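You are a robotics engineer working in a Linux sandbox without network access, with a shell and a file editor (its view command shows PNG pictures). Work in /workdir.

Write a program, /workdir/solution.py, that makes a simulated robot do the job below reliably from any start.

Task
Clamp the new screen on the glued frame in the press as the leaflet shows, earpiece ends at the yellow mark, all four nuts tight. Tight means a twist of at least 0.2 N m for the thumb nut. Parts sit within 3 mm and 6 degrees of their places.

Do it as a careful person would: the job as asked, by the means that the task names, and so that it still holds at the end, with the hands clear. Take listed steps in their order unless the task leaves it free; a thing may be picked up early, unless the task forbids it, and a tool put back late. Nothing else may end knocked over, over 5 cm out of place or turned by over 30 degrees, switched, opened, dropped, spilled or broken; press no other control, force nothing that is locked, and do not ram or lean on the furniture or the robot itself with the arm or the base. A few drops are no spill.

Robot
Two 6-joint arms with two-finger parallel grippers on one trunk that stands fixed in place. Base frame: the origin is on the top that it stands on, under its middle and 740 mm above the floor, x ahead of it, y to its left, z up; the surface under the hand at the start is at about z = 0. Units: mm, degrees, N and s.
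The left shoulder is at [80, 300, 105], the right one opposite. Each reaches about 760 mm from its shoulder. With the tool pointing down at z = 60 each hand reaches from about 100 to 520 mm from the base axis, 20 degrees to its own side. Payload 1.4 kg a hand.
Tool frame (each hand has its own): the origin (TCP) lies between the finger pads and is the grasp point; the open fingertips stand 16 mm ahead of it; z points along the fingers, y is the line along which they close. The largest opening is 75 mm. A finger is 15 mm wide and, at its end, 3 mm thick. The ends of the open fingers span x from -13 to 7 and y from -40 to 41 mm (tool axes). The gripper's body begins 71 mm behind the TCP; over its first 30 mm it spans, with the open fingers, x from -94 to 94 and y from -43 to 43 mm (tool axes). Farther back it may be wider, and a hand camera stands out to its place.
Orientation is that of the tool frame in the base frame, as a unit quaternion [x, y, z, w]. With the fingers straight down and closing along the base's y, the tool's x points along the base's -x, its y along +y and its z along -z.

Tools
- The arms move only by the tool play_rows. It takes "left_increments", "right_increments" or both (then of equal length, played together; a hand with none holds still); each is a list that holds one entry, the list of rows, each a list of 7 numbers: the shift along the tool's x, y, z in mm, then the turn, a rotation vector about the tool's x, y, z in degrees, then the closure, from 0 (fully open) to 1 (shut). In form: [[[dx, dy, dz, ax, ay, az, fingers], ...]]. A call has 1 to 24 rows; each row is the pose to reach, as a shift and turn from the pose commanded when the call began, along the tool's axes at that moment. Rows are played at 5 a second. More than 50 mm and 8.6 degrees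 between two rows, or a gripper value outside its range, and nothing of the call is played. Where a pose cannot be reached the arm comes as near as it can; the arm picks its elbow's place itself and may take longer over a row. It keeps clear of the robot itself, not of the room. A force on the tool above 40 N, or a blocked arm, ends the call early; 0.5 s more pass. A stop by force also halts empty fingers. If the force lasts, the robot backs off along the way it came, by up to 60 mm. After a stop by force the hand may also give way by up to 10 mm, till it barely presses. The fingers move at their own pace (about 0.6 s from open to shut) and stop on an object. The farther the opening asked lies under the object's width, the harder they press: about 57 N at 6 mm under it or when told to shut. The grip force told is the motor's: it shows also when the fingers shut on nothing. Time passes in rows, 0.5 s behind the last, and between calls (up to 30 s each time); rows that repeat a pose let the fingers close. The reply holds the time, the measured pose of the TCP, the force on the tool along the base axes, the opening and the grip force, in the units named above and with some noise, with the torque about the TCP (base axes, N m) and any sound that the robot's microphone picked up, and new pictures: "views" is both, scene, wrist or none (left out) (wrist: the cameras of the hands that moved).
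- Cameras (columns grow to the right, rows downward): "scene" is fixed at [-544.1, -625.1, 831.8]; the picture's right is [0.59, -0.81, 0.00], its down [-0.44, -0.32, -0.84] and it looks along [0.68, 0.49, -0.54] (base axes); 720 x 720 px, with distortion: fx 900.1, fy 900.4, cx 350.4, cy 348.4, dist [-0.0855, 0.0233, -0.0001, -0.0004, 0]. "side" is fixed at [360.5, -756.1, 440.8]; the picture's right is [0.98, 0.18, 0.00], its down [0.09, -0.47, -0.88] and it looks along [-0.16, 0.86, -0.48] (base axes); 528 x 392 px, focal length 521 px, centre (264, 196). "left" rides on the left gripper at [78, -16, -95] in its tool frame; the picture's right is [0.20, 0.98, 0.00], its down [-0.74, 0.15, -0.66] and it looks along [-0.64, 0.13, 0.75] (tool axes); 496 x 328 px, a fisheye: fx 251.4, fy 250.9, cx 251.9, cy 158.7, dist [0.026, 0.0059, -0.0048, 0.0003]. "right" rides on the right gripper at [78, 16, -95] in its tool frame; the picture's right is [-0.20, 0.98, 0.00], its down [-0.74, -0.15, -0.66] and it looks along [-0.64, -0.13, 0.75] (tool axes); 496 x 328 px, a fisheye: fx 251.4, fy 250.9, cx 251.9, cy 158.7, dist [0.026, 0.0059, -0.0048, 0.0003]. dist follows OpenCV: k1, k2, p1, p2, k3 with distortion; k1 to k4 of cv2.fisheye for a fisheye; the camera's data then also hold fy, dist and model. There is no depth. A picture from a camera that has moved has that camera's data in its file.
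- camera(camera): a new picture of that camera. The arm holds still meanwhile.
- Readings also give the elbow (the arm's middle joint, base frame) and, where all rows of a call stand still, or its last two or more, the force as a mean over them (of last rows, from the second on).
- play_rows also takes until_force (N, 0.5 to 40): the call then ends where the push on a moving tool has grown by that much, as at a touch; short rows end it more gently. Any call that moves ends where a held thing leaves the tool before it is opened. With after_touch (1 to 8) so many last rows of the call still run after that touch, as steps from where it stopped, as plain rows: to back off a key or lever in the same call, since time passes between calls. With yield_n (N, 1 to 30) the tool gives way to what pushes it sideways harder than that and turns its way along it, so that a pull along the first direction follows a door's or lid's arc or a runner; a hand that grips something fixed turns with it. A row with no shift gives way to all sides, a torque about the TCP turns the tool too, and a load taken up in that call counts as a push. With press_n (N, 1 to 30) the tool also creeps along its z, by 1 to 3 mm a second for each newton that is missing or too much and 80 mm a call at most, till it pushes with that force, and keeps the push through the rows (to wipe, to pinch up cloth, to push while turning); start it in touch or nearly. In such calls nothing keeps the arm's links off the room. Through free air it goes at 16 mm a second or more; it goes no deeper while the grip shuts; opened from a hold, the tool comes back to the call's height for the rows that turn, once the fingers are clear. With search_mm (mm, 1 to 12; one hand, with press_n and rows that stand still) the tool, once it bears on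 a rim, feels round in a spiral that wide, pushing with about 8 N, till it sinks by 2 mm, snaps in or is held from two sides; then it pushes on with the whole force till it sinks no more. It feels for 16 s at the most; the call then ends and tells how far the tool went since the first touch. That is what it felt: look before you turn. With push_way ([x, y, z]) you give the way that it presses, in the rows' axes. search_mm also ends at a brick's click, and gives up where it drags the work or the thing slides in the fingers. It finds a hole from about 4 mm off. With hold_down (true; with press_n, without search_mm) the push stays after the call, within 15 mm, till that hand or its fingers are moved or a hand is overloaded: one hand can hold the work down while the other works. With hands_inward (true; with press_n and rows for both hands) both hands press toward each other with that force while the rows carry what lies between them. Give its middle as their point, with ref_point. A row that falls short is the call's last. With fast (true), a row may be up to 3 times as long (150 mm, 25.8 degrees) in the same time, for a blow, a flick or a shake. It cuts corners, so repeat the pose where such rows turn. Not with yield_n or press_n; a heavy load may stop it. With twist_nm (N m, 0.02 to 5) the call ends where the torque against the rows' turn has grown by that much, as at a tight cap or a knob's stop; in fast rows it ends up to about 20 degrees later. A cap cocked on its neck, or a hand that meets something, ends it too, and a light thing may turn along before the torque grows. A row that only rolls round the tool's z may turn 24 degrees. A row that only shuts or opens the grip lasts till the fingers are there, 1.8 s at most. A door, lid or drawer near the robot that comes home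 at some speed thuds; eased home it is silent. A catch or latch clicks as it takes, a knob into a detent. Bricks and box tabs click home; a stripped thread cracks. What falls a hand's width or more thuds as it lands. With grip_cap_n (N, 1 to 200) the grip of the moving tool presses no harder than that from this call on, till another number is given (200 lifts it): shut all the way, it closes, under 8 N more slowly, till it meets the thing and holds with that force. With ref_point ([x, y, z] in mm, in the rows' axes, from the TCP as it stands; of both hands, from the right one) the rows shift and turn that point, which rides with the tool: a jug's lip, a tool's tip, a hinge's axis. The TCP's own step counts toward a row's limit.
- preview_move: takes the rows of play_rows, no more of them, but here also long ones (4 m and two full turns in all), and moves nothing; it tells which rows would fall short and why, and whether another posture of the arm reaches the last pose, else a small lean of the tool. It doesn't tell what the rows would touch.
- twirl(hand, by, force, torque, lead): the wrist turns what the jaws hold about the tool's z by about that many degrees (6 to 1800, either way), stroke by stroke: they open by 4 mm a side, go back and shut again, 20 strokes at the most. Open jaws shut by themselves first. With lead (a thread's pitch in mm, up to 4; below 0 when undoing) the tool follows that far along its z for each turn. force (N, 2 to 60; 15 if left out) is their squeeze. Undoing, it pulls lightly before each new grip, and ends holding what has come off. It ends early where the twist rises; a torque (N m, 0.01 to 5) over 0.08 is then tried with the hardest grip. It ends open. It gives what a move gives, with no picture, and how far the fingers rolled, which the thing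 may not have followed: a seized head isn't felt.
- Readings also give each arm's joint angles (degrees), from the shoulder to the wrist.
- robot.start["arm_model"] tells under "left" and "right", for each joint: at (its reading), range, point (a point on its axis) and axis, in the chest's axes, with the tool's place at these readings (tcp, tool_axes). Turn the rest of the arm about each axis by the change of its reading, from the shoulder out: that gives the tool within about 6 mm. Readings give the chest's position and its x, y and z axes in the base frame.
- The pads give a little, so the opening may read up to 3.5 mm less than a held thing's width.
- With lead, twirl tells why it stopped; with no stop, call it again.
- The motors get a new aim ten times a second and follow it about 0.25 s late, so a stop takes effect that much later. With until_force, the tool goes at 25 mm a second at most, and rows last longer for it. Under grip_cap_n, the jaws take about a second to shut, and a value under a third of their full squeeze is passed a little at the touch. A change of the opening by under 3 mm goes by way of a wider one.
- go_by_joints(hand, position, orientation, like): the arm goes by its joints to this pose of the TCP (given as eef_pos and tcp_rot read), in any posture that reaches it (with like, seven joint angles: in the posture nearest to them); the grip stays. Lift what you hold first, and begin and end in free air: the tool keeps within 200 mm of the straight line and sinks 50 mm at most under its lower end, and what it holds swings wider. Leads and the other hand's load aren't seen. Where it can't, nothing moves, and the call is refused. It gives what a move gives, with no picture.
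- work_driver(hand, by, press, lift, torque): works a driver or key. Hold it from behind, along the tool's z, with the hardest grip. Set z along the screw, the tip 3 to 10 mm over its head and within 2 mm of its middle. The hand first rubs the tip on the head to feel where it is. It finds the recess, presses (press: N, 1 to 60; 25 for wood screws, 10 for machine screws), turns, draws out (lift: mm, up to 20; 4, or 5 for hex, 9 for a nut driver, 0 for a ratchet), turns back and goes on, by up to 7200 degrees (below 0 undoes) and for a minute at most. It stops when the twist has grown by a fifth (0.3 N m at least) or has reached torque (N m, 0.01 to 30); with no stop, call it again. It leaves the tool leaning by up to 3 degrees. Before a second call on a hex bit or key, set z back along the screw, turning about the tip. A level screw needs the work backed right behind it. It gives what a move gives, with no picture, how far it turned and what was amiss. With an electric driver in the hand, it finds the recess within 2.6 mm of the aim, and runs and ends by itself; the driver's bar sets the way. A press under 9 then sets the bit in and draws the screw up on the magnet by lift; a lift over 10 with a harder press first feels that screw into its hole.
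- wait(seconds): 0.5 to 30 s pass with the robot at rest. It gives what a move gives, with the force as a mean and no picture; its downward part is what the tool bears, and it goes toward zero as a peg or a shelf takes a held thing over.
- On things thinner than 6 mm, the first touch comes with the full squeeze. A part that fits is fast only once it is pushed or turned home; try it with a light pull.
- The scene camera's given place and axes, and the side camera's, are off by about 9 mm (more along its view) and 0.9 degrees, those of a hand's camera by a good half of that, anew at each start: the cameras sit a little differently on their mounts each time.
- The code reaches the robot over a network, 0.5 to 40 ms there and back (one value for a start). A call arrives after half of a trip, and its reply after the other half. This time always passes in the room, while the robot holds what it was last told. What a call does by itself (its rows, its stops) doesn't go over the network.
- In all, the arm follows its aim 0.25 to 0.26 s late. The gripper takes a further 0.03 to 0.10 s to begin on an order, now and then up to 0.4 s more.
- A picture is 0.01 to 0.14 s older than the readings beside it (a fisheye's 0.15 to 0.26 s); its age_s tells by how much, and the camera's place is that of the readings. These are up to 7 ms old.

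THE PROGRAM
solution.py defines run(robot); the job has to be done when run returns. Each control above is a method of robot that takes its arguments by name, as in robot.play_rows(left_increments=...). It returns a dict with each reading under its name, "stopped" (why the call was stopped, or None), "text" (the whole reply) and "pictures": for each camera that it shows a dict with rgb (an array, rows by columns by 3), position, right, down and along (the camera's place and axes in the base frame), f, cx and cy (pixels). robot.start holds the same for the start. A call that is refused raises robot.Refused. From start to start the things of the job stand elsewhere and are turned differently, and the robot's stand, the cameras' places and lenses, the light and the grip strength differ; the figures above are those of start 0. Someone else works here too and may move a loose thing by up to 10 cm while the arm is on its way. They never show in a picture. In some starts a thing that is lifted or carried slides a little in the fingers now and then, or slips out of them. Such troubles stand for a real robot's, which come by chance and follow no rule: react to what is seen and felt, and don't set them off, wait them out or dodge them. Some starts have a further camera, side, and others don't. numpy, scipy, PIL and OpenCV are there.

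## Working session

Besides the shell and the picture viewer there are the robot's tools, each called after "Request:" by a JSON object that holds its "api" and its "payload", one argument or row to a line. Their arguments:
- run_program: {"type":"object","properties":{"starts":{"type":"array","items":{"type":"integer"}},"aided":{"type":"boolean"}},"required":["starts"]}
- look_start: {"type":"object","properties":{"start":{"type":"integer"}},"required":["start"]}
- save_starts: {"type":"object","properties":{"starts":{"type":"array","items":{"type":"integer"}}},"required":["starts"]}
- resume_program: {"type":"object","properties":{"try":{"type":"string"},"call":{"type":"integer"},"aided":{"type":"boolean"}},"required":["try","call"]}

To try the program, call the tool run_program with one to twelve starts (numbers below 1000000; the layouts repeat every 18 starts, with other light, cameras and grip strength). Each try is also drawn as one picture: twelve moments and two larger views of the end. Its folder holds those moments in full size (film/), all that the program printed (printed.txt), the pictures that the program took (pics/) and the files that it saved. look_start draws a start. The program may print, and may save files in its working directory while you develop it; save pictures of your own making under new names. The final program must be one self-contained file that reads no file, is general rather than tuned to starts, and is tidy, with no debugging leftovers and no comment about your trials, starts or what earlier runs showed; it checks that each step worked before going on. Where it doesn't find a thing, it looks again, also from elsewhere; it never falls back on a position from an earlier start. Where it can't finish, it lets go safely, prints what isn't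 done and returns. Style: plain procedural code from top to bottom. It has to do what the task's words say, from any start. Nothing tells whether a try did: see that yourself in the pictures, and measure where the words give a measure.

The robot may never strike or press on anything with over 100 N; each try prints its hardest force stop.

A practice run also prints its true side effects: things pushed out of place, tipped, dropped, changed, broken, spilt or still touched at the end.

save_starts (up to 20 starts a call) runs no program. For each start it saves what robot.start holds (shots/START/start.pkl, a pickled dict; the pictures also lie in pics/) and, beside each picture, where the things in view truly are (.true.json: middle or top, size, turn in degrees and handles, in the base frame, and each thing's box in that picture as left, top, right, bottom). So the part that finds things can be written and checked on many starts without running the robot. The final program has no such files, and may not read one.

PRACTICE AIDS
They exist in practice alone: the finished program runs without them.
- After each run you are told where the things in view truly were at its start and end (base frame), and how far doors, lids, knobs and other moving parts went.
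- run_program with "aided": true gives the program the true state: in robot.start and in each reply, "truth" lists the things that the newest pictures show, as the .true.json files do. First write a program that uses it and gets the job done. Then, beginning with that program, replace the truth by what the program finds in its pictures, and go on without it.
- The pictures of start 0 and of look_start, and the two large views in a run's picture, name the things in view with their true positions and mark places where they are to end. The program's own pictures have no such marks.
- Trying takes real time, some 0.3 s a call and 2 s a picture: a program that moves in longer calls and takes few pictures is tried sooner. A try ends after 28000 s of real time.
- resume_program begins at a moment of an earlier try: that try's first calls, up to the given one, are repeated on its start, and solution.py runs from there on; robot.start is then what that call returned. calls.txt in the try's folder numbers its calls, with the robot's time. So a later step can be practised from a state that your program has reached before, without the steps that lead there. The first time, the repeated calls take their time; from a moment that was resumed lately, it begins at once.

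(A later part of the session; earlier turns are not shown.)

```bash
cd /workdir && cat src/a_geometry.py src/d_parts.py
```

```text
"""Clamp a new screen on a glued frame in the screen press.

All work is done in the frame of the press: origin on the table under the middle of its base plate, y toward the
yellow mark, z up. Units are mm, radians (degrees where said), N and N m. Poses are 4 x 4 matrices.
"""
from contextlib import suppress
from itertools import product

import cv2
import numpy as np
from scipy.spatial.transform import Rotation
import pickle, time  #D
def log(tag, **k):  #D
    with open('log.pkl', 'ab') as f: pickle.dump(dict(tag=tag, **k), f)  #D
def note(*a):  #D
    with open('notes.txt', 'a') as f: print(*[np.round(x, 2) if isinstance(x, (np.ndarray, float)) else str(x).replace('np.float64', '') for x in a], file=f)  #D
np.set_printoptions(precision=2, suppress=True, linewidth=200)  #D


class Record:
    """A bundle of named values."""

    def __init__(self, **values):
        self.__dict__.update(values)


class Setback(Exception):
    """A step did not go as it should; the message says how."""


# ---------------------------------------------------------------- poses

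UP = np.array([0.0, 0.0, 1.0])


def shift(*offset):
    """Translation by three numbers or by (an array of) vectors."""
    offset = np.asarray(offset if len(offset) == 3 else offset[0], float)
    pose = np.tile(np.eye(4), offset.shape[:-1] + (1, 1))
    pose[..., :3, 3] = offset
    return pose


def turn(axis, angle):
    """Rotation about the axis 'x', 'y' or 'z' by (an array of) angles."""
    i, j = {'x': (1, 2), 'y': (2, 0), 'z': (0, 1)}[axis]
    pose = np.tile(np.eye(4), np.shape(angle) + (1, 1))
    pose[..., i, i] = pose[..., j, j] = np.cos(angle)
    pose[..., j, i] = np.sin(angle)
    pose[..., i, j] = -np.sin(angle)
    return pose


def twist(step):
    """Pose of a shift and a rotation vector, given as six numbers."""
    step = np.asarray(step, float)
    pose = shift(step[..., :3])
    pose[..., :3, :3] = Rotation.from_rotvec(step[..., 3:].copy()).as_matrix()
    return pose


def step_between(start, end):
    """The six numbers that lead from one pose to another, along the axes of the first."""
    change = inverse(start) @ end
    return np.concatenate([change[..., :3, 3], Rotation.from_matrix(change[..., :3, :3]).as_rotvec()], -1)


def inverse(pose):
    return np.linalg.inv(pose)


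def apply(pose, points):
    return np.asarray(points, float) @ np.swapaxes(pose[..., :3, :3], -1, -2) + pose[..., None, :3, 3]


def unit(vectors):
    return vectors / np.maximum(np.linalg.norm(vectors, axis=-1, keepdims=True), 1e-9)


def heading_of(pose):
    return np.arctan2(-pose[0, 1], pose[1, 1])


def pointing(yaw, tilt):
    """Tool axes with the fingers down, then tipped by tilt toward the heading yaw (both in degrees)."""
    return turn('z', np.radians(yaw)) @ turn('y', np.pi - np.radians(tilt))


# ---------------------------------------------------------------- the arms

UPPER_ARM, FOREARM, WRIST, FOREARM_BEND = 264.0, 252.25, 74.0, np.radians(13.76)
TCP_FROM_WRIST = np.array([44.0, 0.0, 166.3])
JOINT_LOW = np.radians([-140, -88, 2, -88, -88, -118])
JOINT_HIGH = np.radians([140, 118, 175, 88, 88, 118])
FRICTION_LAG = np.radians([0.25, 0.7, 0.65, 0.45, 0.42, 0.42])   # how far each joint trails its command


def forward(arm, joints):
    """Pose of the TCP in the robot's base frame, as the motors have it."""
    swing, shoulder, elbow, bend, side, roll = np.moveaxis(joints, -1, 0)
    pitches = np.stack([shoulder, shoulder + elbow - FOREARM_BEND, shoulder + elbow + bend], -1)
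    lengths = [UPPER_ARM, FOREARM, WRIST]
    wrist = np.stack([20 + np.sin(pitches) @ lengths, 0 * swing, 105 + np.cos(pitches) @ lengths], -1)
    return (shift(60, 300 * arm.side, 0) @ turn('z', swing) @ shift(wrist) @ turn('y', pitches[..., 2])
            @ turn('x', side) @ turn('z', roll) @ shift(TCP_FROM_WRIST))


def backward(arm, pose):
    """Joint angles for a pose of the TCP in the robot's base frame."""
    wrist = pose[..., :3, 3] - pose[..., :3, :3] @ TCP_FROM_WRIST - [60, 300 * arm.side, 105]
    swing = np.arctan2(wrist[..., 1], wrist[..., 0])
    axes = turn('z', -swing) @ pose
    pitch = np.arctan2(axes[..., 0, 2], axes[..., 2, 2]) % (2 * np.pi)
    out = np.hypot(wrist[..., 0], wrist[..., 1]) - 20 - WRIST * np.sin(pitch)
    up = wrist[..., 2] - WRIST * np.cos(pitch)
    fold = np.arccos(np.clip((out ** 2 + up ** 2 - UPPER_ARM ** 2 - FOREARM ** 2) / (2 * UPPER_ARM * FOREARM), -1, 1))
    shoulder = np.arctan2(out, up) - np.arctan2(FOREARM * np.sin(fold), UPPER_ARM + FOREARM * np.cos(fold))
    elbow = fold + FOREARM_BEND
    return np.stack([swing, shoulder, elbow, pitch - shoulder - elbow, -np.arcsin(np.clip(axes[..., 1, 2], -1, 1)),
                     np.arctan2(axes[..., 1, 0], axes[..., 1, 1])], -1)


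def joint_room(joints):
    """Degrees by which the tool can still be turned before a joint is at its limit or the arm is stretched."""
    room = np.degrees(np.minimum(joints - JOINT_LOW, JOINT_HIGH - joints).min(-1))
    return np.minimum(room, 130 * (1 - np.cos(np.maximum(joints[..., 2] - FOREARM_BEND, 0) / 2)) - 0.5)


# The true tool differs from the reading by joint offsets (6), sag under weight (4), the place of the arm's foot (6)
# and the seat of the gripper (6). These are the sizes to expect.
ERROR_SPREAD = np.concatenate([np.radians([3, 3, 3, 3, 3, 3, 1, 1, 1, 1]), [60, 60, 2], np.radians([0.4, 0.4, 8]),
                               [1.5, 1.5, 1.5], np.radians([0.5, 0.5, 0.5])])


def joint_error(joints, error):
    shoulder, elbow, bend, side = np.moveaxis(joints[..., 1:5], -1, 0)
    upper, fore, hand = np.sin(shoulder), np.sin(shoulder + elbow - FOREARM_BEND), np.sin(shoulder + elbow + bend)
    load = np.stack([0 * side, upper + 0.6 * fore + 0.3 * hand, fore + 0.5 * hand, hand, np.sin(side), 0 * side], -1)
    return error[:6] + load * np.concatenate([[0], error[6:10], [0]])


def modelled_pose(arm, joints, error):
    return twist(error[10:16]) @ arm.base @ forward(arm, joints + joint_error(joints, error)) @ twist(error[16:])


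def local_error(arm, joints):
    """What the model missed at the arm's last sight of the press, fading with the distance from that posture."""
    nearness = np.exp(-np.sum((joints - arm.sighted) ** 2, -1) / (2 * np.radians(15) ** 2))
    return twist(nearness[..., None] * arm.missed)


def true_pose(arm, joints):
    """Pose of the TCP in the frame of the press for these joint readings."""
    return modelled_pose(arm, joints, arm.error) @ local_error(arm, joints)


def joints_for(arm, pose):
    """Joint readings at which the TCP truly has this pose."""
    pose = inverse(twist(arm.error[10:16]) @ arm.base) @ pose
    joints = backward(arm, pose)
    joints = joints - joint_error(joints, arm.error)
    joints = backward(arm, pose @ inverse(twist(arm.error[16:]) @ local_error(arm, joints)))
    return joints - joint_error(joints - arm.error[:6], arm.error)


def learn_arm_error(arm):
    """Fit the error model to all sights of the press that this arm has had."""
    joints, poses, scales = (np.array(column) for column in zip(*arm.sights))
    scaled = arm.error / ERROR_SPREAD
    for _ in range(3):
        trials = scaled + np.vstack([0 * scaled, 1e-4 * np.eye(len(scaled))])
        misses = np.array([step_between(modelled_pose(arm, joints, trial * ERROR_SPREAD), poses) for trial in trials])
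        misses = np.einsum('tni,nij->tnj', misses, scales)
        squares = (misses[0] ** 2).sum(1)
        weight = np.repeat(1 / (1 + squares / max(15, np.median(squares))), 6)
        slope = (misses[1:] - misses[0]).reshape(len(scaled), -1) / 1e-4
        scaled = scaled - np.linalg.solve(slope * weight @ slope.T + np.eye(len(scaled)),
                                          slope * weight @ misses[0].ravel() + scaled)
    arm.error = scaled * ERROR_SPREAD


# ---------------------------------------------------------------- the parts
# A part's frame lies in the middle of its coloured body, z up, y along its length toward the earpiece end.
# body: its convex hull; solid: that with its stem; foot: the height of its frame over what it stands on; bores: its
# holes, as radius and centre; cue, edge: its colour and the cue for its outline; marks: what it looks like from
# above, as colour, points and weight.

def patch(half_x, half_y, height, centre=(0, 0)):
    grid = np.meshgrid(np.arange(-half_x, half_x + 0.1, 2), np.arange(-half_y, half_y + 0.1, 2), height)
    return np.stack(grid, -1).reshape(-1, 3) + [*centre, 0]


def round_kind(name, cue, body, bore, stem=(0, 0), edge=None):
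    radius, _, half = body.max(0)
    marks = [(cue, np.vstack([ring(share * radius, half) for share in (0.6, 0.8)]), 1),
             (cue, np.vstack([ring(radius + gap, 0) for gap in (6, 9)]), -1)]
    return Record(name=name, cue=cue, edge=edge or cue, body=body, solid=np.vstack([body, ring(stem[0], -half - stem[1])]),
                  marks=marks, half=half, foot=half + stem[1], width=2 * radius, length=2 * radius, round=True,
                  symmetric=True, bores=[(bore, (0, 0))] if bore else [])


def long_kind(name, cue, width, length, height, rounding, marks=(), bores=()):
    def rim(gap):
        return sample_line(oblong(width / 2 + gap, length / 2 + gap, height / 2, rounding=rounding), 2)[0]

    body = slab(width / 2, length / 2, -height / 2, height / 2, rounding=rounding)
    own = [(cue, rim(-1.2), 0.6), *marks] if marks else [(cue, patch(width / 2 - 2, length / 2 - 2, height / 2), 1)]
    return Record(name=name, cue=cue, edge=cue, body=body, solid=body, marks=own + [(cue, np.vstack([rim(8), rim(12)]), -1)],
                  half=height / 2, foot=height / 2, width=width, length=length, round=False, symmetric=not marks, bores=bores)


PEG = round_kind('stop peg', crimson, lathe((6, -12), (6, 5), (3, 12)), None, stem=(2.8, 10), edge=ruddy)
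PAD = long_kind('bed pad', grassy, 58, 124, 6, 8)
FRAME = long_kind('glued frame', white, 58, 124, 7, 8, [(orange, patch(5, 5, 1, (0, -48)), 0.6)])
SCREEN = long_kind('new screen', white, 58, 124, 4, 8, [
    (white, np.vstack([patch(22, 0, 2, (0, y)) for y in (49.5, 59)]), 0.5), (white, patch(20, 0, 2, (0, -49.5)), -0.4),
    (orange, patch(4, 52, 2), -4)])
PLATE = long_kind('pressure plate', orange, 58, 124, 12, 8)
BAR = long_kind('clamp bar', azure, 18, 128, 10, 1, bores=[(3.8, (0, 52)), (3.8, (0, -52))])
SPACER = round_kind('spacer', white, lathe((8, -4.5), (8, 4.5)), 3.4, edge=paler)
NUT = round_kind('thumb nut', brassy, lathe((13, -4), (13, 4)), 3.2, stem=(7, 6))
KINDS = [PEG, PAD, FRAME, SCREEN, PLATE, BAR, SPACER, NUT]   # in the order of the leaflet

PEG.goals = [shift(x, y, PRESS_TOP + PEG.half) for x, y in HOLES]
PAD.goals, FRAME.goals, SCREEN.goals, PLATE.goals = ([shift(0, 0, height)] for height in (27, 33.5, 37, 45))
BAR.goals = [shift(0, y, 56) @ turn('z', np.pi / 2) for y in (38, -38)]
SPACER.goals = [shift(x, y, 65.5) for x, y in STUDS]
NUT.goals = [shift(x, y, 80) for x, y in STUDS]

# What is known of the table: the leaflet's pose, and as records of kind and pose the loose parts, those in the press
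# and those that a closer look did not bear out.
TABLE = Record(leaflet=shift(152, 0, 0) @ turn('y', np.radians(30)), loose=[], placed=[], mistaken=[])
LEAFLET = np.array([[0, 210, 320], [0, 210, 0], [0, -210, 0], [0, -210, 320.0]])


def solid(part):
    return apply(part.pose, part.kind.solid)


def enter_part(heights, part):
    """Enter a part in a map; a long one in slices, since it may lean."""
    kind = part.kind
    if kind.round or part.pose[2, 2] > 0.999:
        raise_map(heights, solid(part))
    else:
        for x in np.linspace(-1, 1, 4) * kind.width * 3 / 8:
            for y in np.linspace(-1, 1, 8) * kind.length * 7 / 16:
                raise_map(heights, apply(part.pose, slab(kind.width / 8, kind.length / 16, -kind.half, kind.half, (x, y))))


def floor_map(without=None):
    """Heights of all that a part can lie on."""
    heights = np.zeros(MAP_SIZE, np.float32)
    for body in [MAT, PRESS, RACK, oblong(125, 4, RAIL_TOP, (0, 170)), oblong(125, 4, RAIL_TOP, (0, 240))]:
        raise_map(heights, body)
    for part in TABLE.placed:
        if part is not without:
            enter_part(heights, part)
    return heights


def table_map(without=None):
    """Heights of the station and of all parts but one."""
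    heights = floor_map(without)
    for stud in STUDS:
        raise_map(heights, ring(3, STUD_TOP, stud))
    for part in TABLE.loose:
        if part is not without:
            enter_part(heights, part)
    return heights


def part_edges(kind, view, transform):
    """The outline and the bores of a part, for fit_pose."""
    eye = inverse(transform)[:3, 3]
    step = np.linalg.norm(eye) / view.focal[0]
    edges = [(*sample_line(outline(kind.body, eye), step * (1.5 if kind.round else 3)), kind.edge)]
    face = np.sign(eye[2])
    if abs(eye[2]) > 0.3 * np.linalg.norm(eye) and step < 0.87:
        edges += [(*sample_line(ring(radius, face * kind.half, centre)[::int(face)], 1.0), dark) for radius, centre in kind.bores]
    return [(points, directions, cue, ~hidden(view, apply(view.camera @ transform, points))) for points, directions, cue in edges]


def mean_colour(cue, points, view):
    """How strongly the points that a view shows have a colour: the sum and their number."""
    spots = pixels(view, apply(inverse(view.camera), points))
    column, row = np.round(spots[in_mask(view.free, spots) & ~hidden(view, points)]).astype(int).T
    return cue(view.rgb[row, column]).sum(), len(row)


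def colour_match(kind, pose, views):
    """How well the colours in the views fit a part at this pose, from about 0 to 1."""
    def mean(cue, points_for):
        total, count = np.sum([mean_colour(cue, apply(pose, points_for(view)), view) for view in views], 0)
        return total / max(count, 6)

    def drawn_in(view):
        points, _ = sample_line(outline(kind.body, (inverse(pose) @ view.camera)[:3, 3]), 2)
        return points * (1 - 2.5 / np.abs(kind.body).max(0))

    def stem(view):
        return ring(0.7, -16, count=6 * int((inverse(pose) @ view.camera)[2, 3] < -16))

    if kind is PEG:   # its stem is not red, which tells the way it points when it lies
        return mean(crimson, drawn_in) - mean(crimson, stem)
    if kind is SPACER:
        return (mean(white, drawn_in) + mean(pale, drawn_in)) / 2
    if kind.symmetric:
        return mean(kind.cue, drawn_in)
    return sum(weight * mean(cue, lambda view: points) for cue, points, weight in kind.marks)


def views_of(point, views, most):
    """The nearest views that show this point."""
    seen = []
    for view in views:
        local = apply(inverse(view.camera), point + np.vstack([np.eye(3), -np.eye(3)]) * 6)
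        seen.append((np.linalg.norm(local[0]) / (in_mask(view.free, pixels(view, local)).mean() + 1e-6), len(seen)))
    return [views[k] for distance, k in sorted(seen)[:most] if distance < min(600, 1.7 * min(seen)[0])]


def resting_poses(kind, place, heading, floor):
    """Ways in which a part may lie at a place, as (pose, spread for the fit, head start in the score)."""
    under = patch(kind.width / 2, kind.length / 2, 0)
    under = apply(turn('z', heading), under[np.linalg.norm(under, axis=1) < (kind.width / 2 + 4 if kind.round else 999)])
    heights = height_at(floor, under[:, :2] + place)
    levels = set(heights[np.linalg.norm(under, axis=1) < 7].tolist()) if kind.round else {heights.max()}
    ways = [(shift(*place, level + kind.foot) @ turn('z', heading), [8, 8, 1.2, 0.01, 0.01, 0.15], 0.08) for level in levels]
    for level in levels if kind.round else []:
        for angle in np.arange(4 if kind is SPACER else 8) * np.pi / 4:
            lean = turn('z', angle) @ turn('y', np.radians(45 if kind is NUT else 90))
            pose = shift(*place, level - apply(lean, kind.solid)[:, 2].min()) @ lean
            ways.append((pose, [8, 8, 1.2, 0.01, 0.03 if kind is PEG else 0.015, 0.5], 0))
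    if kind not in (PEG, NUT) and np.ptp(heights) > 3:
        # Over a step it may lean: the lowest plane that clears the floor under it, for a few middles of weight.
        angle, rise = (a.ravel() for a in np.meshgrid(np.arange(48) * np.pi / 24, np.tan(np.radians(np.arange(2, 46, 2)))))
        slopes = np.stack([np.cos(angle), np.sin(angle)], 1) * rise[:, None]
        lifts = (heights - slopes @ under[:, :2].T).max(1)
        for k in {np.argmin(lifts + slopes @ middle[:2]) for middle in ring(4, 0, count=4)}:
            lean = turn('z', angle[k]) @ turn('y', -np.arctan(rise[k])) @ turn('z', heading - angle[k])
            if rise[k] > 0.05:
                ways.append((shift(*place, lifts[k] + kind.foot) @ lean,
                             [5, 5, 2, 0.2, 0.2, 0.1] if kind.round else [8, 8, 2, 0.03, 0.08, 0.15], 0.02))
    if not kind.symmetric:
        ways += [(pose @ turn('z', np.pi), spread, bonus) for pose, spread, bonus in ways]
    return ways


def fit_part(kind, pose, spread, views, reaches):
    """Fit a part to views; spread is along and about level axes that have the part's heading."""
    frame = shift(pose[:3, 3]) @ turn('z', heading_of(pose))
    lean = inverse(frame) @ pose

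    def edges(view, transform):
        return [(apply(lean, points), directions @ lean[:3, :3].T, cue, clear)
                for points, directions, cue, clear in part_edges(kind, view, transform @ lean)]

    fit = fit_pose(frame, spread, views, lambda view, poses: inverse(view.camera) @ poses, edges, reaches,
                   0.8 if len(views) > 1 else 0.05)
    fit.kind, fit.pose = kind, fit.pose @ lean
    fit.colour = colour_match(kind, fit.pose, views)
    return fit


def along_sight(point, height, view):
    """A point moved to another height along the line on which a view sees it."""
    sight = point - view.camera[:3, 3]
    return np.append((point + sight * (height - point[2]) / min(sight[2], -0.6 * np.linalg.norm(sight)))[:2], height)


def best_fit(kind, point, heading, views, floor, reaches=(7, 5, 3, 2)):
    """The part as it lies where its middle seems to be at this point, or None."""
    def attempt(pose, spread, bonus):
        fit = fit_part(kind, pose, spread, views, reaches)
        fit.merit, fit.spread = fit.score + 0.3 * fit.colour + bonus, spread
        if abs(fit.pose[2, 2]) > 0.997 and abs(fit.pose[2, 3] - pose[2, 3]) < 3:
            fit.pose = shift(along_sight(fit.pose[:3, 3], pose[2, 3], views[0])) @ turn('z', heading_of(fit.pose))
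        return fit

    views = views_of(point, views, 3)
    if not views:
        return None
    ways = resting_poses(kind, point[:2], heading, floor)
    for pose, _, _ in ways if kind.round else []:
        pose[:3, 3] = along_sight(point, pose[2, 3], views[0])
    fit = max((attempt(*way) for way in ways), key=lambda fit: fit.merit)
    if kind is PEG and abs(fit.pose[2, 2]) < 0.5:   # it may lie the other way round
        ends = [attempt(fit.pose @ shift(0, 0, slip) @ turn('y', np.pi), fit.spread, 0) for slip in (-6, 0, 6)]
        fit = max([fit] + ends, key=lambda fit: fit.merit)
    return fit


def top_view(views, cues, lift, floor, grid):
    """How strongly each colour shows, over all views, at a given height above each cell of a grid."""
    points = np.dstack([grid, height_at(floor, grid) + lift]).astype(np.float32)
    totals, weights = {cue: np.zeros(grid.shape[:2], np.float32) for cue in cues}, 1e-3
    for view in views:
        local = points @ view.camera[:3, :3] - view.camera[:3, 3] @ view.camera[:3, :3]
        spots = pixels(view, local).astype(np.float32)
        mask = view.free.copy()
        blank_out(view, mask, apply(inverse(view.camera) @ TABLE.leaflet, LEAFLET), 2)
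        weight = cv2.remap(mask.astype(np.float32), spots, None, cv2.INTER_NEAREST) * ramp(-np.linalg.norm(local, axis=2), -600, -200) ** 2
        for cue in cues:
            totals[cue] += weight * cv2.remap(cue(view.rgb).astype(np.float32), spots, None, cv2.INTER_LINEAR)
        weights = weights + weight
    return {cue: (total / weights).astype(np.float32) for cue, total in totals.items()}


def likely_places(kind, colours, grid, cell):
    """Places and headings where the top view looks like this kind of part, the best first."""
    headings = np.radians(np.arange(0, 1 if kind.round else 180 if kind.symmetric else 360, 6))
    half = int((kind.length / 2 + 24) / cell)
    scores = []
    for heading in headings:
        stencils = {cue: np.zeros((2 * half + 1, 2 * half + 1), np.float32) for cue, _, _ in kind.marks}
        for cue, points, weight in kind.marks:
            cells = np.round(apply(turn('z', heading), points)[:, :2] / cell).astype(int) + half
            np.add.at(stencils[cue], tuple(cells.T), weight / len(points))
        scores.append(sum(cv2.filter2D(colours[cue], -1, stencil, borderType=cv2.BORDER_CONSTANT)
                          for cue, stencil in stencils.items()))
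    best, chosen, places = np.max(scores, 0), np.argmax(scores, 0), []
    while best.max() > 0.25 and len(places) < (12 if kind.round else 4 if kind.symmetric else 8):
        spot = np.unravel_index(np.argmax(best), best.shape)
        places.append((grid[spot], headings[chosen[spot]], float(best[spot])))
        across = apply(turn('z', -places[-1][1]), np.dstack([grid - grid[spot], 0 * best]))
        best[(np.abs(across[..., 0]) < 0.8 * kind.width + 8) & (np.abs(across[..., 1]) < 0.8 * kind.length + 8)] = 0
    return places


def overlaps(part, other):
    """Whether the middle of a part lies in another, seen from above."""
    hull = cv2.convexHull(solid(other)[:, :2].astype(np.float32))
    return cv2.pointPolygonTest(hull, part.pose[:2, 3].tolist(), True) > -4


def free_goals(kind):
    """The places in the press that still lack a part of this kind."""
    return [goal for goal in kind.goals if not any(part.pose is goal for part in TABLE.placed)]


def find_parts(views):
    """List anew the loose parts that the views show."""
    cell, floor, found, kinds, TABLE.loose = 3.0, floor_map(), [], [kind for kind in KINDS if free_goals(kind)], []
    grid = np.stack(np.meshgrid(np.arange(-430, 330, cell), np.arange(-650, 590, cell), indexing='ij'), -1)
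    colours = top_view(views, {mark[0] for kind in kinds if kind is not PEG for mark in kind.marks}, 10, floor, grid)
    if PEG in kinds:
        colours.update(top_view(views, [crimson], 17, floor, grid))
    for kind in kinds:
        for place, heading, likeness in likely_places(kind, colours, grid, cell):
            fit = best_fit(kind, np.append(place, height_at(floor, place) + (17 if kind is PEG else 10)), heading, views, floor)
            if fit and fit.score > 0.45 and fit.colour > 0.45:
                fit.merit += 0.5 * min(likeness, 0.9) + (0 if kind.round else 0.3)
                fit.merit -= 0.3 * sum(other.kind is kind and overlaps(fit, other) for other in TABLE.mistaken)
                found.append(fit)
    for part in sorted(found, key=lambda fit: -fit.merit):
        known = sum(other.kind is part.kind for other in TABLE.loose)
        rivals = TABLE.loose + [other for other in TABLE.placed if other.kind is part.kind]
        if known < len(free_goals(part.kind)) and not any(overlaps(part, other) for other in rivals):
            TABLE.loose.append(part)


def find_leaflet(views):
    def edges(view, transform):
        return [(*sample_line(LEAFLET, 12, closed=False), white, True)]

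    fit = fit_pose(TABLE.leaflet, [10, 15, 3, 0.02, 0.05, 0.05], views, lambda view, poses: inverse(view.camera) @ poses,
                   edges, (14, 10, 6, 4, 3), 1.0)
    TABLE.leaflet = fit.pose
    return fit
```

```bash
cd /workdir && cat src/b_vision.py; cat sub.py; cat t88.py t55.py; cat fin.py
```

```text
# ---------------------------------------------------------------- hand cameras

# Edge of a finger as its hand's camera sees it (tool axes, y from the finger's inner face), and the difference
# between the finger nearer to the camera and the farther one.
FINGER_EDGE = np.array([[-51.48, 2.33, -35.28], [-9.16, -0.09, 12.26], [4.97, 0.23, 16.0], [5.13, 2.94, 15.88],
                        [5.37, 7.66, -11.76], [5.26, 24.41, -51.64], [4.15, 25.3, -58.02]])
FINGER_EDGE_SKEW = np.array([[0, -0.17, 0], [1.28, 0, 1.47], [0, 0, 0], [0, 0, 0], [0.21, -0.24, 0],
                             [0.06, -1.22, 2.26], [-0.64, -0.48, 0]])


def pixels(view, points):
    """Where points in the camera's frame lie in its fisheye picture."""
    spread = np.maximum(np.hypot(points[..., 0], points[..., 1]), 1e-9)
    angle = np.arctan2(spread, points[..., 2])
    bent = angle * np.polyval(view.bending, np.minimum(angle ** 2, 2.5))
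    return points[..., :2] * (bent / spread)[..., None] * view.focal + view.centre


def rays(view, spots):
    """Directions, in the frame of the press, in which these pixels look."""
    flat = (np.asarray(spots, float) - view.centre) / view.focal
    bent = np.linalg.norm(flat, axis=-1, keepdims=True)
    angle = bent
    for _ in range(6):
        angle = bent / np.polyval(view.bending, angle ** 2)
    return np.concatenate([unit(flat) * np.sin(angle), np.cos(angle)], -1) @ view.camera[:3, :3].T


def on_level(view, spots, height):
    """Points at this height that show at these pixels."""
    eye, way = view.camera[:3, 3], rays(view, spots)
    return eye + way * (height - eye[2]) / np.minimum(way[..., 2:], -1e-3)


def in_mask(mask, spots):
    column, row = np.round(spots).astype(int).T
    return mask[np.clip(row, 0, mask.shape[0] - 1), np.clip(column, 0, mask.shape[1] - 1)]


def sample_line(corners, step, closed=True):
    """Evenly spaced points along a polygon, and its direction at each."""
    corners = np.vstack([corners, corners[:1]]) if closed else np.asarray(corners)
    sides = np.diff(corners, axis=0)
    ends = np.concatenate([[0], np.cumsum(np.linalg.norm(sides, axis=1))])
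    count = max(8, int(ends[-1] / step))
    at = (np.arange(count) + 0.5) * ends[-1] / count
    side = np.searchsorted(ends, at) - 1
    return corners[side] + unit(sides[side]) * (at - ends[side])[:, None], unit(sides[side])


def finger_edge(arm, side, opening):
    return (FINGER_EDGE + side * arm.side * FINGER_EDGE_SKEW + [0, opening / 2, 0]) * [1, side, 1]


def blank_out(view, mask, polygon, grow):
    """Clear a polygon, given in the camera's frame, from a mask."""
    canvas = mask.view(np.uint8)
    corners = [np.round(pixels(view, sample_line(polygon, 3)[0])).astype(np.int32)]
    cv2.fillPoly(canvas, corners, 0)
    cv2.polylines(canvas, corners, True, 0, 2 * grow + 1)


def make_view(arm, picture):
    """A picture with the camera's pose and masks of where it shows anything (whole) and the room (free)."""
    view = Record(arm=arm, rgb=picture['rgb'].astype(np.float32) * arm.balance, joints=arm.joints, opening=arm.opening,
                  focal=np.array([picture['f'], picture['fy']]), centre=np.array([picture['cx'], picture['cy']]),
                  bending=np.append(np.flip(picture['dist']), 1), camera=true_pose(arm, arm.joints) @ arm.mount,
                  heights=None)
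    row, column = np.indices(view.rgb.shape[:2])
    view.whole = np.hypot(column - view.centre[0], row - view.centre[1]) < 1.07 * view.focal[0]
    view.whole[:3] = view.whole[-3:] = view.whole[:, :3] = view.whole[:, -3:] = False
    view.free = view.whole.copy()
    gripper = [np.array([[5, -65, -62], [5, 65, -62], [5, 65, -110], [5, -65, -110]])]
    for side in (-1, 1):
        edge = finger_edge(arm, side, arm.opening)
        gripper.append(np.vstack([edge, edge[-1] - 16 * UP, edge[0] - 45 * UP]))
    for polygon in gripper:
        blank_out(view, view.free, apply(inverse(arm.mount), polygon), 3)
    return view


# ---------------------------------------------------------------- maps of heights, in cells of 1 mm

MAP_CORNER, MAP_SIZE = np.array([-540, -800]), (960, 1500)


def raise_map(heights, points, top=None):
    """Enter a convex body in a map."""
    hull = cv2.convexHull(np.round((points[:, :2] - MAP_CORNER)[:, ::-1] * 16).astype(np.int32))
    column, row, width, height = cv2.boundingRect(np.clip(hull // 16, 0, np.flip(MAP_SIZE) - 2))
    window = heights[row:row + height + 1, column:column + width + 1]
    layer = np.zeros_like(window)
    cv2.fillConvexPoly(layer, hull - [16 * column, 16 * row], float(points[:, 2].max() if top is None else top), shift=4)
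    np.maximum(window, layer, out=window)


def height_at(heights, points):
    cell = np.clip(np.round(points[..., :2] - MAP_CORNER).astype(int), 0, np.array(MAP_SIZE) - 1)
    return heights[cell[..., 0], cell[..., 1]]


def widened(heights, margin):
    reach = np.arange(-int(margin), int(margin) + 1)
    return cv2.dilate(heights, (np.hypot(reach, reach[:, None]) <= margin).astype(np.uint8))


def hidden(view, points):
    """Which of these points lie, for a view, behind what its map of heights holds."""
    if view.heights is None:
        return np.zeros(len(points), bool)
    along = points[:, None] + unit(view.camera[:3, 3] - points)[:, None] * np.geomspace(4, 130, 70)[:, None]
    return np.any(along[..., 2] < height_at(view.heights, along) - 0.5, 1)


# ---------------------------------------------------------------- fitting shapes to edges

def ring(radius, height, centre=(0, 0), count=36):
    angle = np.arange(count) * 2 * np.pi / count
    return np.stack([centre[0] + radius * np.cos(angle), centre[1] + radius * np.sin(angle), height + 0 * angle], 1)


def lathe(*profile, centre=(0, 0)):
    """Points of a convex body of revolution, from pairs of radius and height."""
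    return np.vstack([ring(radius, height, centre) for radius, height in profile])


def oblong(half_x, half_y, height, centre=(0, 0), rounding=0.0):
    """Corners of a level rectangle, counterclockwise."""
    angle = (np.arange(4)[:, None] + np.linspace(0, 1, 7 if rounding else 1)).ravel() * np.pi / 2
    corner = np.repeat([[1, 1], [-1, 1], [-1, -1], [1, -1]], len(angle) // 4, 0) * [half_x - rounding, half_y - rounding]
    flat = centre + corner + rounding * np.stack([np.cos(angle), np.sin(angle)], 1)
    return np.column_stack([flat, np.full(len(flat), height)])


def slab(half_x, half_y, bottom, top, centre=(0, 0), rounding=0.0):
    return np.vstack([oblong(half_x, half_y, height, centre, rounding) for height in (bottom, top)])


def outline(points, eye):
    """Those points of a convex body that form its outline, counterclockwise as seen from the eye."""
    sight = points - eye
    ahead = -UP if np.all(unit(sight)[:, 2] < -0.05) else unit(unit(sight).mean(0))
    across = unit(np.cross(ahead, np.eye(3)[np.argmin(np.abs(ahead))]))
    flat = sight @ np.stack([across, np.cross(across, ahead)], 1) / np.maximum(sight @ ahead, 1e-3)[:, None]
    return points[cv2.convexHull((1000 * flat).astype(np.float32), returnPoints=False)[:, 0]]


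def find_edges(view, spots, normals, reach, cue):
    """Along each normal, the offset and strength of the best edge where the cue is high within and low without."""
    offsets = np.arange(-reach - 3, reach + 3.1, 0.5)
    tangents = normals[:, ::-1] * [1, -1]
    profile = sum(cv2.remap(view.rgb, ((spots + aside * tangents)[:, None] + offsets[:, None] * normals[:, None])
                            .astype(np.float32), None, cv2.INTER_LINEAR, borderMode=cv2.BORDER_REPLICATE)
                  for aside in (-0.8, 0, 0.8)) / 3
    likeness = cue(profile)
    change = np.linalg.norm(profile[:, 7:-3] - profile[:, 3:-7], axis=2)
    drop = np.clip(likeness[:, :-10] - likeness[:, 10:], 0, 1)[:, 1:-1]
    before, middle, after = change[:, :-2], change[:, 1:-1], change[:, 2:]
    strength = np.where((middle >= before) & (middle >= after), middle * drop, 0)
    offsets = offsets[6:-6]
    best = np.arange(len(spots)), np.argmax(np.sqrt(strength) * (1 - 0.4 * np.abs(offsets) / reach), 1)
    fraction = (before[best] - after[best]) / np.minimum(before[best] - 2 * middle[best] + after[best], -1e-6)
    return offsets[best[1]] + 0.25 * np.clip(fraction, -1, 1), strength[best]


def fit_pose(guess, spread, views, to_camera, edges, reaches, slack=0.05, whole=False):
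    """Move a pose until a model's edges lie on those in the pictures.

    spread says how far off the guess may be along and about its own axes, slack by how many pixels each picture.
    to_camera(view, poses) gives the transforms from the model to the camera; edges(view, transform) lists the model's
    edges as (points, directions, cue, which are not hidden). With whole, edges count also where the fingers show.
    The result holds the pose and how many of the points in sight match.
    """
    pose = guess
    nudge = np.array([1e-3] * 3 + [1e-5] * 3)
    nudges = twist(np.vstack([0 * nudge, np.diag(nudge)]))
    # Unknowns: the step of the pose, how far outward all edges seem to lie, and the shift of each picture.
    firmness = np.diag(np.concatenate([spread, [0.25], [slack] * 2 * len(views)]) ** -2.0)
    step = np.zeros(len(firmness))
    for reach in reaches:
        slopes, gaps, sighted = [np.zeros((0, len(step)))], [np.zeros(0)], 0
        for view, column in zip(views, range(7, len(step), 2)):
            transforms, moved = to_camera(view, pose @ nudges), step[column:column + 2]
            mask = view.whole if whole else view.free
            for points, directions, cue, clear in edges(view, transforms[0]):
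                spots = pixels(view, apply(transforms, points))
                normals = unit(pixels(view, apply(transforms[0], points + 0.2 * directions)) - spots[0])[:, ::-1] * [-1, 1]
                shown = in_mask(mask, spots[0]) & clear
                if not shown.any():
                    continue
                spots, normals = spots[:, shown] + moved, normals[shown]
                gap, strength = find_edges(view, spots[0], normals, reach, cue)
                found = (strength > 4) & in_mask(mask, spots[0] + gap[:, None] * normals)
                slope = np.zeros((len(gap), len(step)))
                slope[:, :6] = ((spots[1:] - spots[0]) * normals).sum(2).T / nudge
                slope[:, 6], slope[:, column:column + 2] = 1, normals
                slopes.append(slope[found])
                gaps.append((gap + normals @ moved)[found])
                sighted += len(gap)
        slope, gap = np.vstack(slopes), np.concatenate(gaps)
        drift, step[:6] = np.append(step_between(guess, pose), 0 * step[6:]), 0
        for _ in range(6):
            weight = 2 / (1 + ((slope @ step - gap) / max(reach / 5, 0.5)) ** 2) / max(1, reach / 3) ** 2
            step = np.linalg.solve(slope.T * weight @ slope + firmness, slope.T * weight @ gap - firmness @ drift)
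        pose = pose @ twist(step[:6])
    misses = slope @ step - gap
    matched = int(np.sum(np.abs(misses) < 0.9))
    return Record(pose=pose, sighted=sighted, matched=matched, share=matched / max(sighted, 12), bias=step[6],
                  score=np.exp(-2 * misses ** 2).sum() / max(sighted, 12), certainty=(slope.T * weight @ slope)[:6, :6])


# ---------------------------------------------------------------- colours

def ramp(value, low, high):
    return np.clip((value - low) / (high - low), 0, 1)


def bright(rgb):
    return rgb.mean(-1) / 30


def dark(rgb):
    return -bright(rgb)


def shares(rgb):
    """The three colours as shares of the strongest one, and that one's strength."""
    strength = rgb.max(-1)
    return (*np.moveaxis(rgb, -1, 0) / (strength + 4), strength)


def yellow(rgb):
    red, green, blue, _ = shares(rgb)
    return ramp(np.minimum(red, 1.2 * green) - blue, 0.33, 0.58) * ramp(green, 0.55, 0.7)


def crimson(rgb):
    red, green, blue, strength = shares(rgb)
    not_orange = np.maximum(ramp(blue / (green + 0.05), 0.4, 0.6), ramp(-green, -0.33, -0.25))
    return ramp(red - green, 0.15, 0.5) * not_orange * ramp(strength, 15, 35)


def ruddy(rgb):
    """Crimson also where the shade makes it black."""
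    return crimson(rgb) - rgb[..., 1] / 50


def orange(rgb):
    red, green, blue, strength = shares(rgb)
    return ramp(red - green, 0.2, 0.38) * ramp(-blue / (green + 0.05), -0.7, -0.45) * ramp(strength, 15, 35)


def brassy(rgb):
    red, green, blue, strength = shares(rgb)
    matt = ramp(1 - blue / (green + 0.02), 0.33, 0.55) * ramp(green, 0.55, 0.68) * ramp(red, 0.6, 0.75)
    gleaming = ramp(green - blue, 0.1, 0.25) * ramp(green, 0.88, 0.94) * ramp(red, 0.8, 0.9) * ramp(strength, 130, 170)
    return np.maximum(matt * ramp(strength, 15, 30), gleaming)


def azure(rgb):
    red, _, blue, strength = shares(rgb)
    return ramp(blue - red, 0.2, 0.48) * ramp(rgb[..., 2] / (rgb[..., 1] + 4), 1.1, 1.35) * ramp(strength, 15, 35)


def grassy(rgb):
    red, green, blue, strength = shares(rgb)
    return ramp(green - np.maximum(red, blue), 0.16, 0.3) * ramp(strength, 15, 35)


def white(rgb):
    return ramp(rgb.min(-1), 75, 140) * ramp(rgb[..., 2] / (rgb.max(-1) + 1), 0.68, 0.86)


def pale(rgb):
    """White also in the shade."""
    return ramp(rgb.min(-1), 45, 100) * ramp(rgb.min(-1) / (rgb.max(-1) + 1), 0.62, 0.8)


def paler(rgb):
    return rgb.min(-1) / 25


# ---------------------------------------------------------------- the station

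MAT_TOP, RAIL_TOP, PRESS_TOP, STUD_TOP = 8.0, 15.0, 24.0, 77.0
MAT, PRESS, MARK = slab(135, 380, 0, MAT_TOP), oblong(68, 100, PRESS_TOP), oblong(30, 7, PRESS_TOP, (0, 89))
RACK = oblong(13, 117, 20, (15, -245))
HOLES = [(35.5, 52), (35.5, -52), (0, 68.5), (0, -68.5), (-35.5, 52), (-35.5, -52)]
STUDS = [(52, 38), (-52, -38), (52, -38), (-52, 38)]


def station_edges(view, transform):
    eye = inverse(transform)[:3, 3]
    holes = [sample_line(ring(3, PRESS_TOP, hole), 3) for hole in HOLES]
    edges = [(*sample_line(PRESS, 6), bright), (*sample_line(MARK, 3), yellow), (*sample_line(RACK, 12), white),
             (*sample_line(outline(MAT, eye), 12), dark), (*map(np.vstack, zip(*holes)), dark)]
    return [(points, directions, cue, ~hidden(view, points)) for points, directions, cue in edges]


def fit_station(view, tool, spread, reaches):
    """The pose of the TCP at which the press, its mark and its mat lie as the picture shows them."""
    return fit_pose(tool, np.repeat([spread, spread / 300], 3), [view], lambda v, poses: inverse(poses @ v.arm.mount),
                    station_edges, reaches)


def blobs(likeness, least):
    """Pixel coordinates of each connected patch that has at least so many pixels."""
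    count, labels, stats, _ = cv2.connectedComponentsWithStats((likeness > 0.5).astype(np.uint8))
    return [np.argwhere(labels == k)[:, ::-1] for k in range(1, count) if stats[k, cv2.CC_STAT_AREA] >= least]


def spot_press(view):
    """Try each patch that could be the yellow mark; gives pairs of a fit and the robot's base as seen from the press."""
    found = []
    for patch in blobs(yellow(view.rgb) * view.free, 40):
        middle, sides, angle = cv2.minAreaRect(on_level(view, patch, PRESS_TOP)[:, :2].astype(np.float32))
        if 42 < max(sides) < 85 and 7 < min(sides) < 26:
            for heading in angle + 90 * (sides[1] > sides[0]) + np.array([0, 180]):
                base = inverse(shift(*middle, 0) @ turn('z', np.radians(heading)) @ shift(0, -89, 0))
                found.append((fit_station(view, base @ view.camera @ inverse(view.arm.mount), 30, (14, 12, 9, 6, 4, 3, 2)),
                              base @ view.arm.base))
    return found


def calibrate_mount(arm, views):
    """Find where the camera sits on its gripper from the fingers' edges against the wall."""
    def edges(view, transform):
        lines = [sample_line(finger_edge(arm, side, view.opening)[::side], 3, closed=False) for side in (-1, 1)]
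        return [(points[2:-2], -directions[2:-2], dark, True) for points, directions in lines]

    return fit_pose(arm.mount, [5, 5, 5, 0.006, 0.006, 0.006], views, lambda view, poses: inverse(poses), edges,
                    (20, 14, 10, 6, 4, 3, 2, 2), whole=True)


def new_arm(name, side):
    skew = turn('z', np.radians(-11.69 * side))
    mount = shift(-2, 0, 0) @ skew @ shift(79.5, 0, -95.3) @ turn('y', np.radians(-41)) @ turn('z', np.pi / 2)
    return Record(name=name, side=side, mount=mount, held=None, balance=np.ones(3, np.float32), base=np.eye(4),
                  error=0 * ERROR_SPREAD, sights=[], shunned=[], sighted=np.zeros(6), missed=np.zeros(6),
                  joints=None, command=None, droop=np.zeros(6), opening=75.0, closure=0.0, force=np.zeros(3), torque=np.zeros(3))


def add_sight(arm, joints, fit):
    """Learn from a fitted pose of the TCP, in each direction as much as its picture tells."""
    doubt = inverse(fit.certainty / 10 + 1e-6 * np.eye(6)) + np.diag(np.repeat([0.7, 0.003], 3) ** 2)
    arm.sights.append((joints, fit.pose, np.linalg.cholesky(inverse(doubt))))
    learn_arm_error(arm)
    arm.sighted, arm.missed = joints, step_between(modelled_pose(arm, joints, arm.error), fit.pose)


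def take_bearings(view, spread=3.0, reaches=(6, 4, 3, 2), least=25):
    """Correct the camera's pose in a view, and the arm's error model, by what the view shows of the station."""
    arm = view.arm
    fit = fit_station(view, modelled_pose(arm, view.joints, arm.error), spread, reaches)
    good = fit.matched >= least and fit.share > 0.55
    if good:
        add_sight(arm, view.joints, fit)
    view.camera = true_pose(arm, view.joints) @ arm.mount
    view.fit = fit  #D
    return good


def calibrate_arm(arm, views):
    """Find the press in a round of views, then the arm's errors and the camera's colour cast. False if it is not seen."""
    found = [(fit, base, view) for view in views for fit, base in spot_press(view) if fit.matched > 120]
    if not found:
        return False
    fit, arm.base, first = max(found, key=lambda entry: entry[0].matched)
    add_sight(arm, first.joints, fit)
    for least in (110, 60, 25):
        before = len(arm.sights)
        for view in sorted(views, key=lambda view: np.linalg.norm(view.joints - first.joints)):
            take_bearings(view, least / 8, (14, 10, 8, 6, 4, 3, 2) if least > 25 else (8, 6, 4, 3, 2), least)
        if len(arm.sights) > before:
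            del arm.sights[:before]
    mat = np.stack(np.meshgrid(np.arange(-120, 121, 15), np.arange(-360, 361, 15), MAT_TOP), -1).reshape(-1, 3)
    colours = []
    for view in views:
        spots = pixels(view, apply(inverse(view.camera), mat))
        column, row = np.round(spots[in_mask(view.free, spots)]).astype(int).T
        colours.append(view.rgb[row, column])
    colours = np.vstack(colours)
    colours = colours[colours.max(1) < np.percentile(colours.max(1), 60)]
    arm.balance = (np.array([58, 60, 66]) / np.median(colours, 0)).astype(np.float32)
    for view in views:
        view.rgb *= arm.balance
    return True
def sub(f,a,b):
    f='/workdir/src/'+f if '/' not in f and f[1]=='_' and f[0]!='m' else f
    s=open(f).read(); assert s.count(a)==1,(f,a,s.count(a)); open(f,'w').write(s.replace(a,b))
def redef(f,name,text):
    """replace top-level def `name` by text"""
    import re
    f='/workdir/src/'+f; s=open(f).read()
    m=re.search(r'^def %s\(.*?(?=^\S|\Z)'%name,s,re.S|re.M); assert m,name
    old=m.group(0); tail=old[len(old.rstrip('\n')):]
    open(f,'w').write(s[:m.start()]+(text.strip('\n')+tail if text else '')+s[m.end():])
from t55 import *
st('020_start14',236)
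p=[p for p in TABLE.loose if p.kind is PEG][0]
for a in ARMS: a.shunned=[]
print((inverse(ARMS[1].base)@p.pose)[:3,3]); why(p,top=6,direct=False)
for q in TABLE.loose: print(q.kind.name,(inverse(ARMS[1].base)@q.pose)[:3,3].round())
S=Sheet(); S.add('020_start9',599,p=(0,0,37),half=(150,110),sc=3); S.save(1)
from dv import *
def tl(G): return round(np.degrees(np.arctan2(G[0,2]*np.sign(G[1,1]) if abs(G[1,1])>.5 else -G[1,2]*np.sign(G[0,1]),-G[2,2])))
def why(p,arms=ARMS,top=4,direct=True):
    maps=obstacle_maps(p); print('part',p.kind.name,p.pose[:3,3],'axis',p.pose[:3,2],'feet',[foot_of(a)[:2,3].round() for a in ARMS])
    for arm in arms:
        res=[]; pts=gripper_points(min(75,p.kind.width+20),arm); rem=ramp(np.linalg.norm(pts-[0,0,10],axis=1),15,90)
        for poses,G,price,sq in grasps(p):
            if direct and not sq: continue
            T=poses@G; room=np.minimum(joint_room(joints_for(arm,T)),joint_room(joints_for(arm,shift(20*UP)@T))+1); c=pose_costs(arm,T,min(75,p.kind.width+20),maps,20)
            k=np.argmin(np.where(np.isfinite(c),c,1000-room)); t=T[k]
            if room[k]<-0.4: continue
            pl=apply(t,pts); gap=pl[:,2]-height_at(maps[0],pl)-3*rem; j=gap.argmin()
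            s=best_seat(arm,p.kind,inverse(squared(p.kind,inverse(G))),maps)[0]
            res.append((min(c[k],50-min(gap[j],0))+min(s,60)+price,arm.name,'Gtilt',tl(G),'tilt',round(np.degrees(np.arccos(-t[2,2]))),'room',round(room[k],1),'gap',round(gap[j],1),pts[j].round(),'pick',round(c[k],1),'seat',round(s,1),'elbow',elbow_room(arm,joints_for(arm,t[None]),min(75,p.kind.width+20)).round()))
        res.sort(key=lambda r:r[0])
        for r in res[:top]: print('  ',*r[1:])
def st(d,c):
    restore(pickle.load(open(f'runs/{d}/state_{c}.pkl','rb')))
if __name__=='__main__':
    for d,c in (('015_start9',58),('015_start9',225),('015_start17',183)):
        st(d,c); p=min([p for p in TABLE.loose if p.kind is PEG],key=lambda p:abs(p.pose[2,2])); why(p)
from dv import *
import sys
# last known truth of things in the press, and the worst peg tilt per stage
def stages(d):
    out=[]; t=0
    for l in open(f'runs/{d}/notes.txt'):
        if l.startswith('== call'): t=float(l.split()[4])
        else:
            for k in KINDS:
                if l.startswith(k.name) and (not out or out[-1][1]!=k.name): out.append((t,k.name))
            if l.startswith('nut ') and out[-1][1]!='rounds': out.append((t,'rounds'))
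    return out
for d in sys.argv[1:]:
    L,P=getlog(d); o=origin(d); S=stages(d); last={}; line=[]; k=0
    def show():
        return ' '.join(f"{last[('peg',i)][1]}" if ('peg',i) in last else '-' for i in range(6))
    for e in L:
        if e['tag']!='play' or not e.get('truth'): continue
        while k<len(S) and e['t']>S[k][0]+25:
            if k>1: line.append(S[k-1][1].split()[-1][:5]+':'+show())
            k+=1
        for t in e['truth']:
            c=(np.array(t['centre'])-o).round().astype(int)
            if abs(c[0])<80 and abs(c[1])<110:
                if 'peg' in t['name']: last['peg',int(np.argmin(np.linalg.norm(np.array(HOLES)-c[:2],axis=1)))]=(c,t['tilt'])
                elif any(n in t['name'] for n in ('pad','frame','screen','plate')) and 'press' !=t['name'] : last[t['name']]=(c,t['tilt'],t['yaw'])
    print(d,' | '.join(line),'| end',show())
    print('    ',{n.split()[-1]:(v[0].tolist(),v[1],v[2]) for n,v in last.items() if isinstance(n,str)})
```

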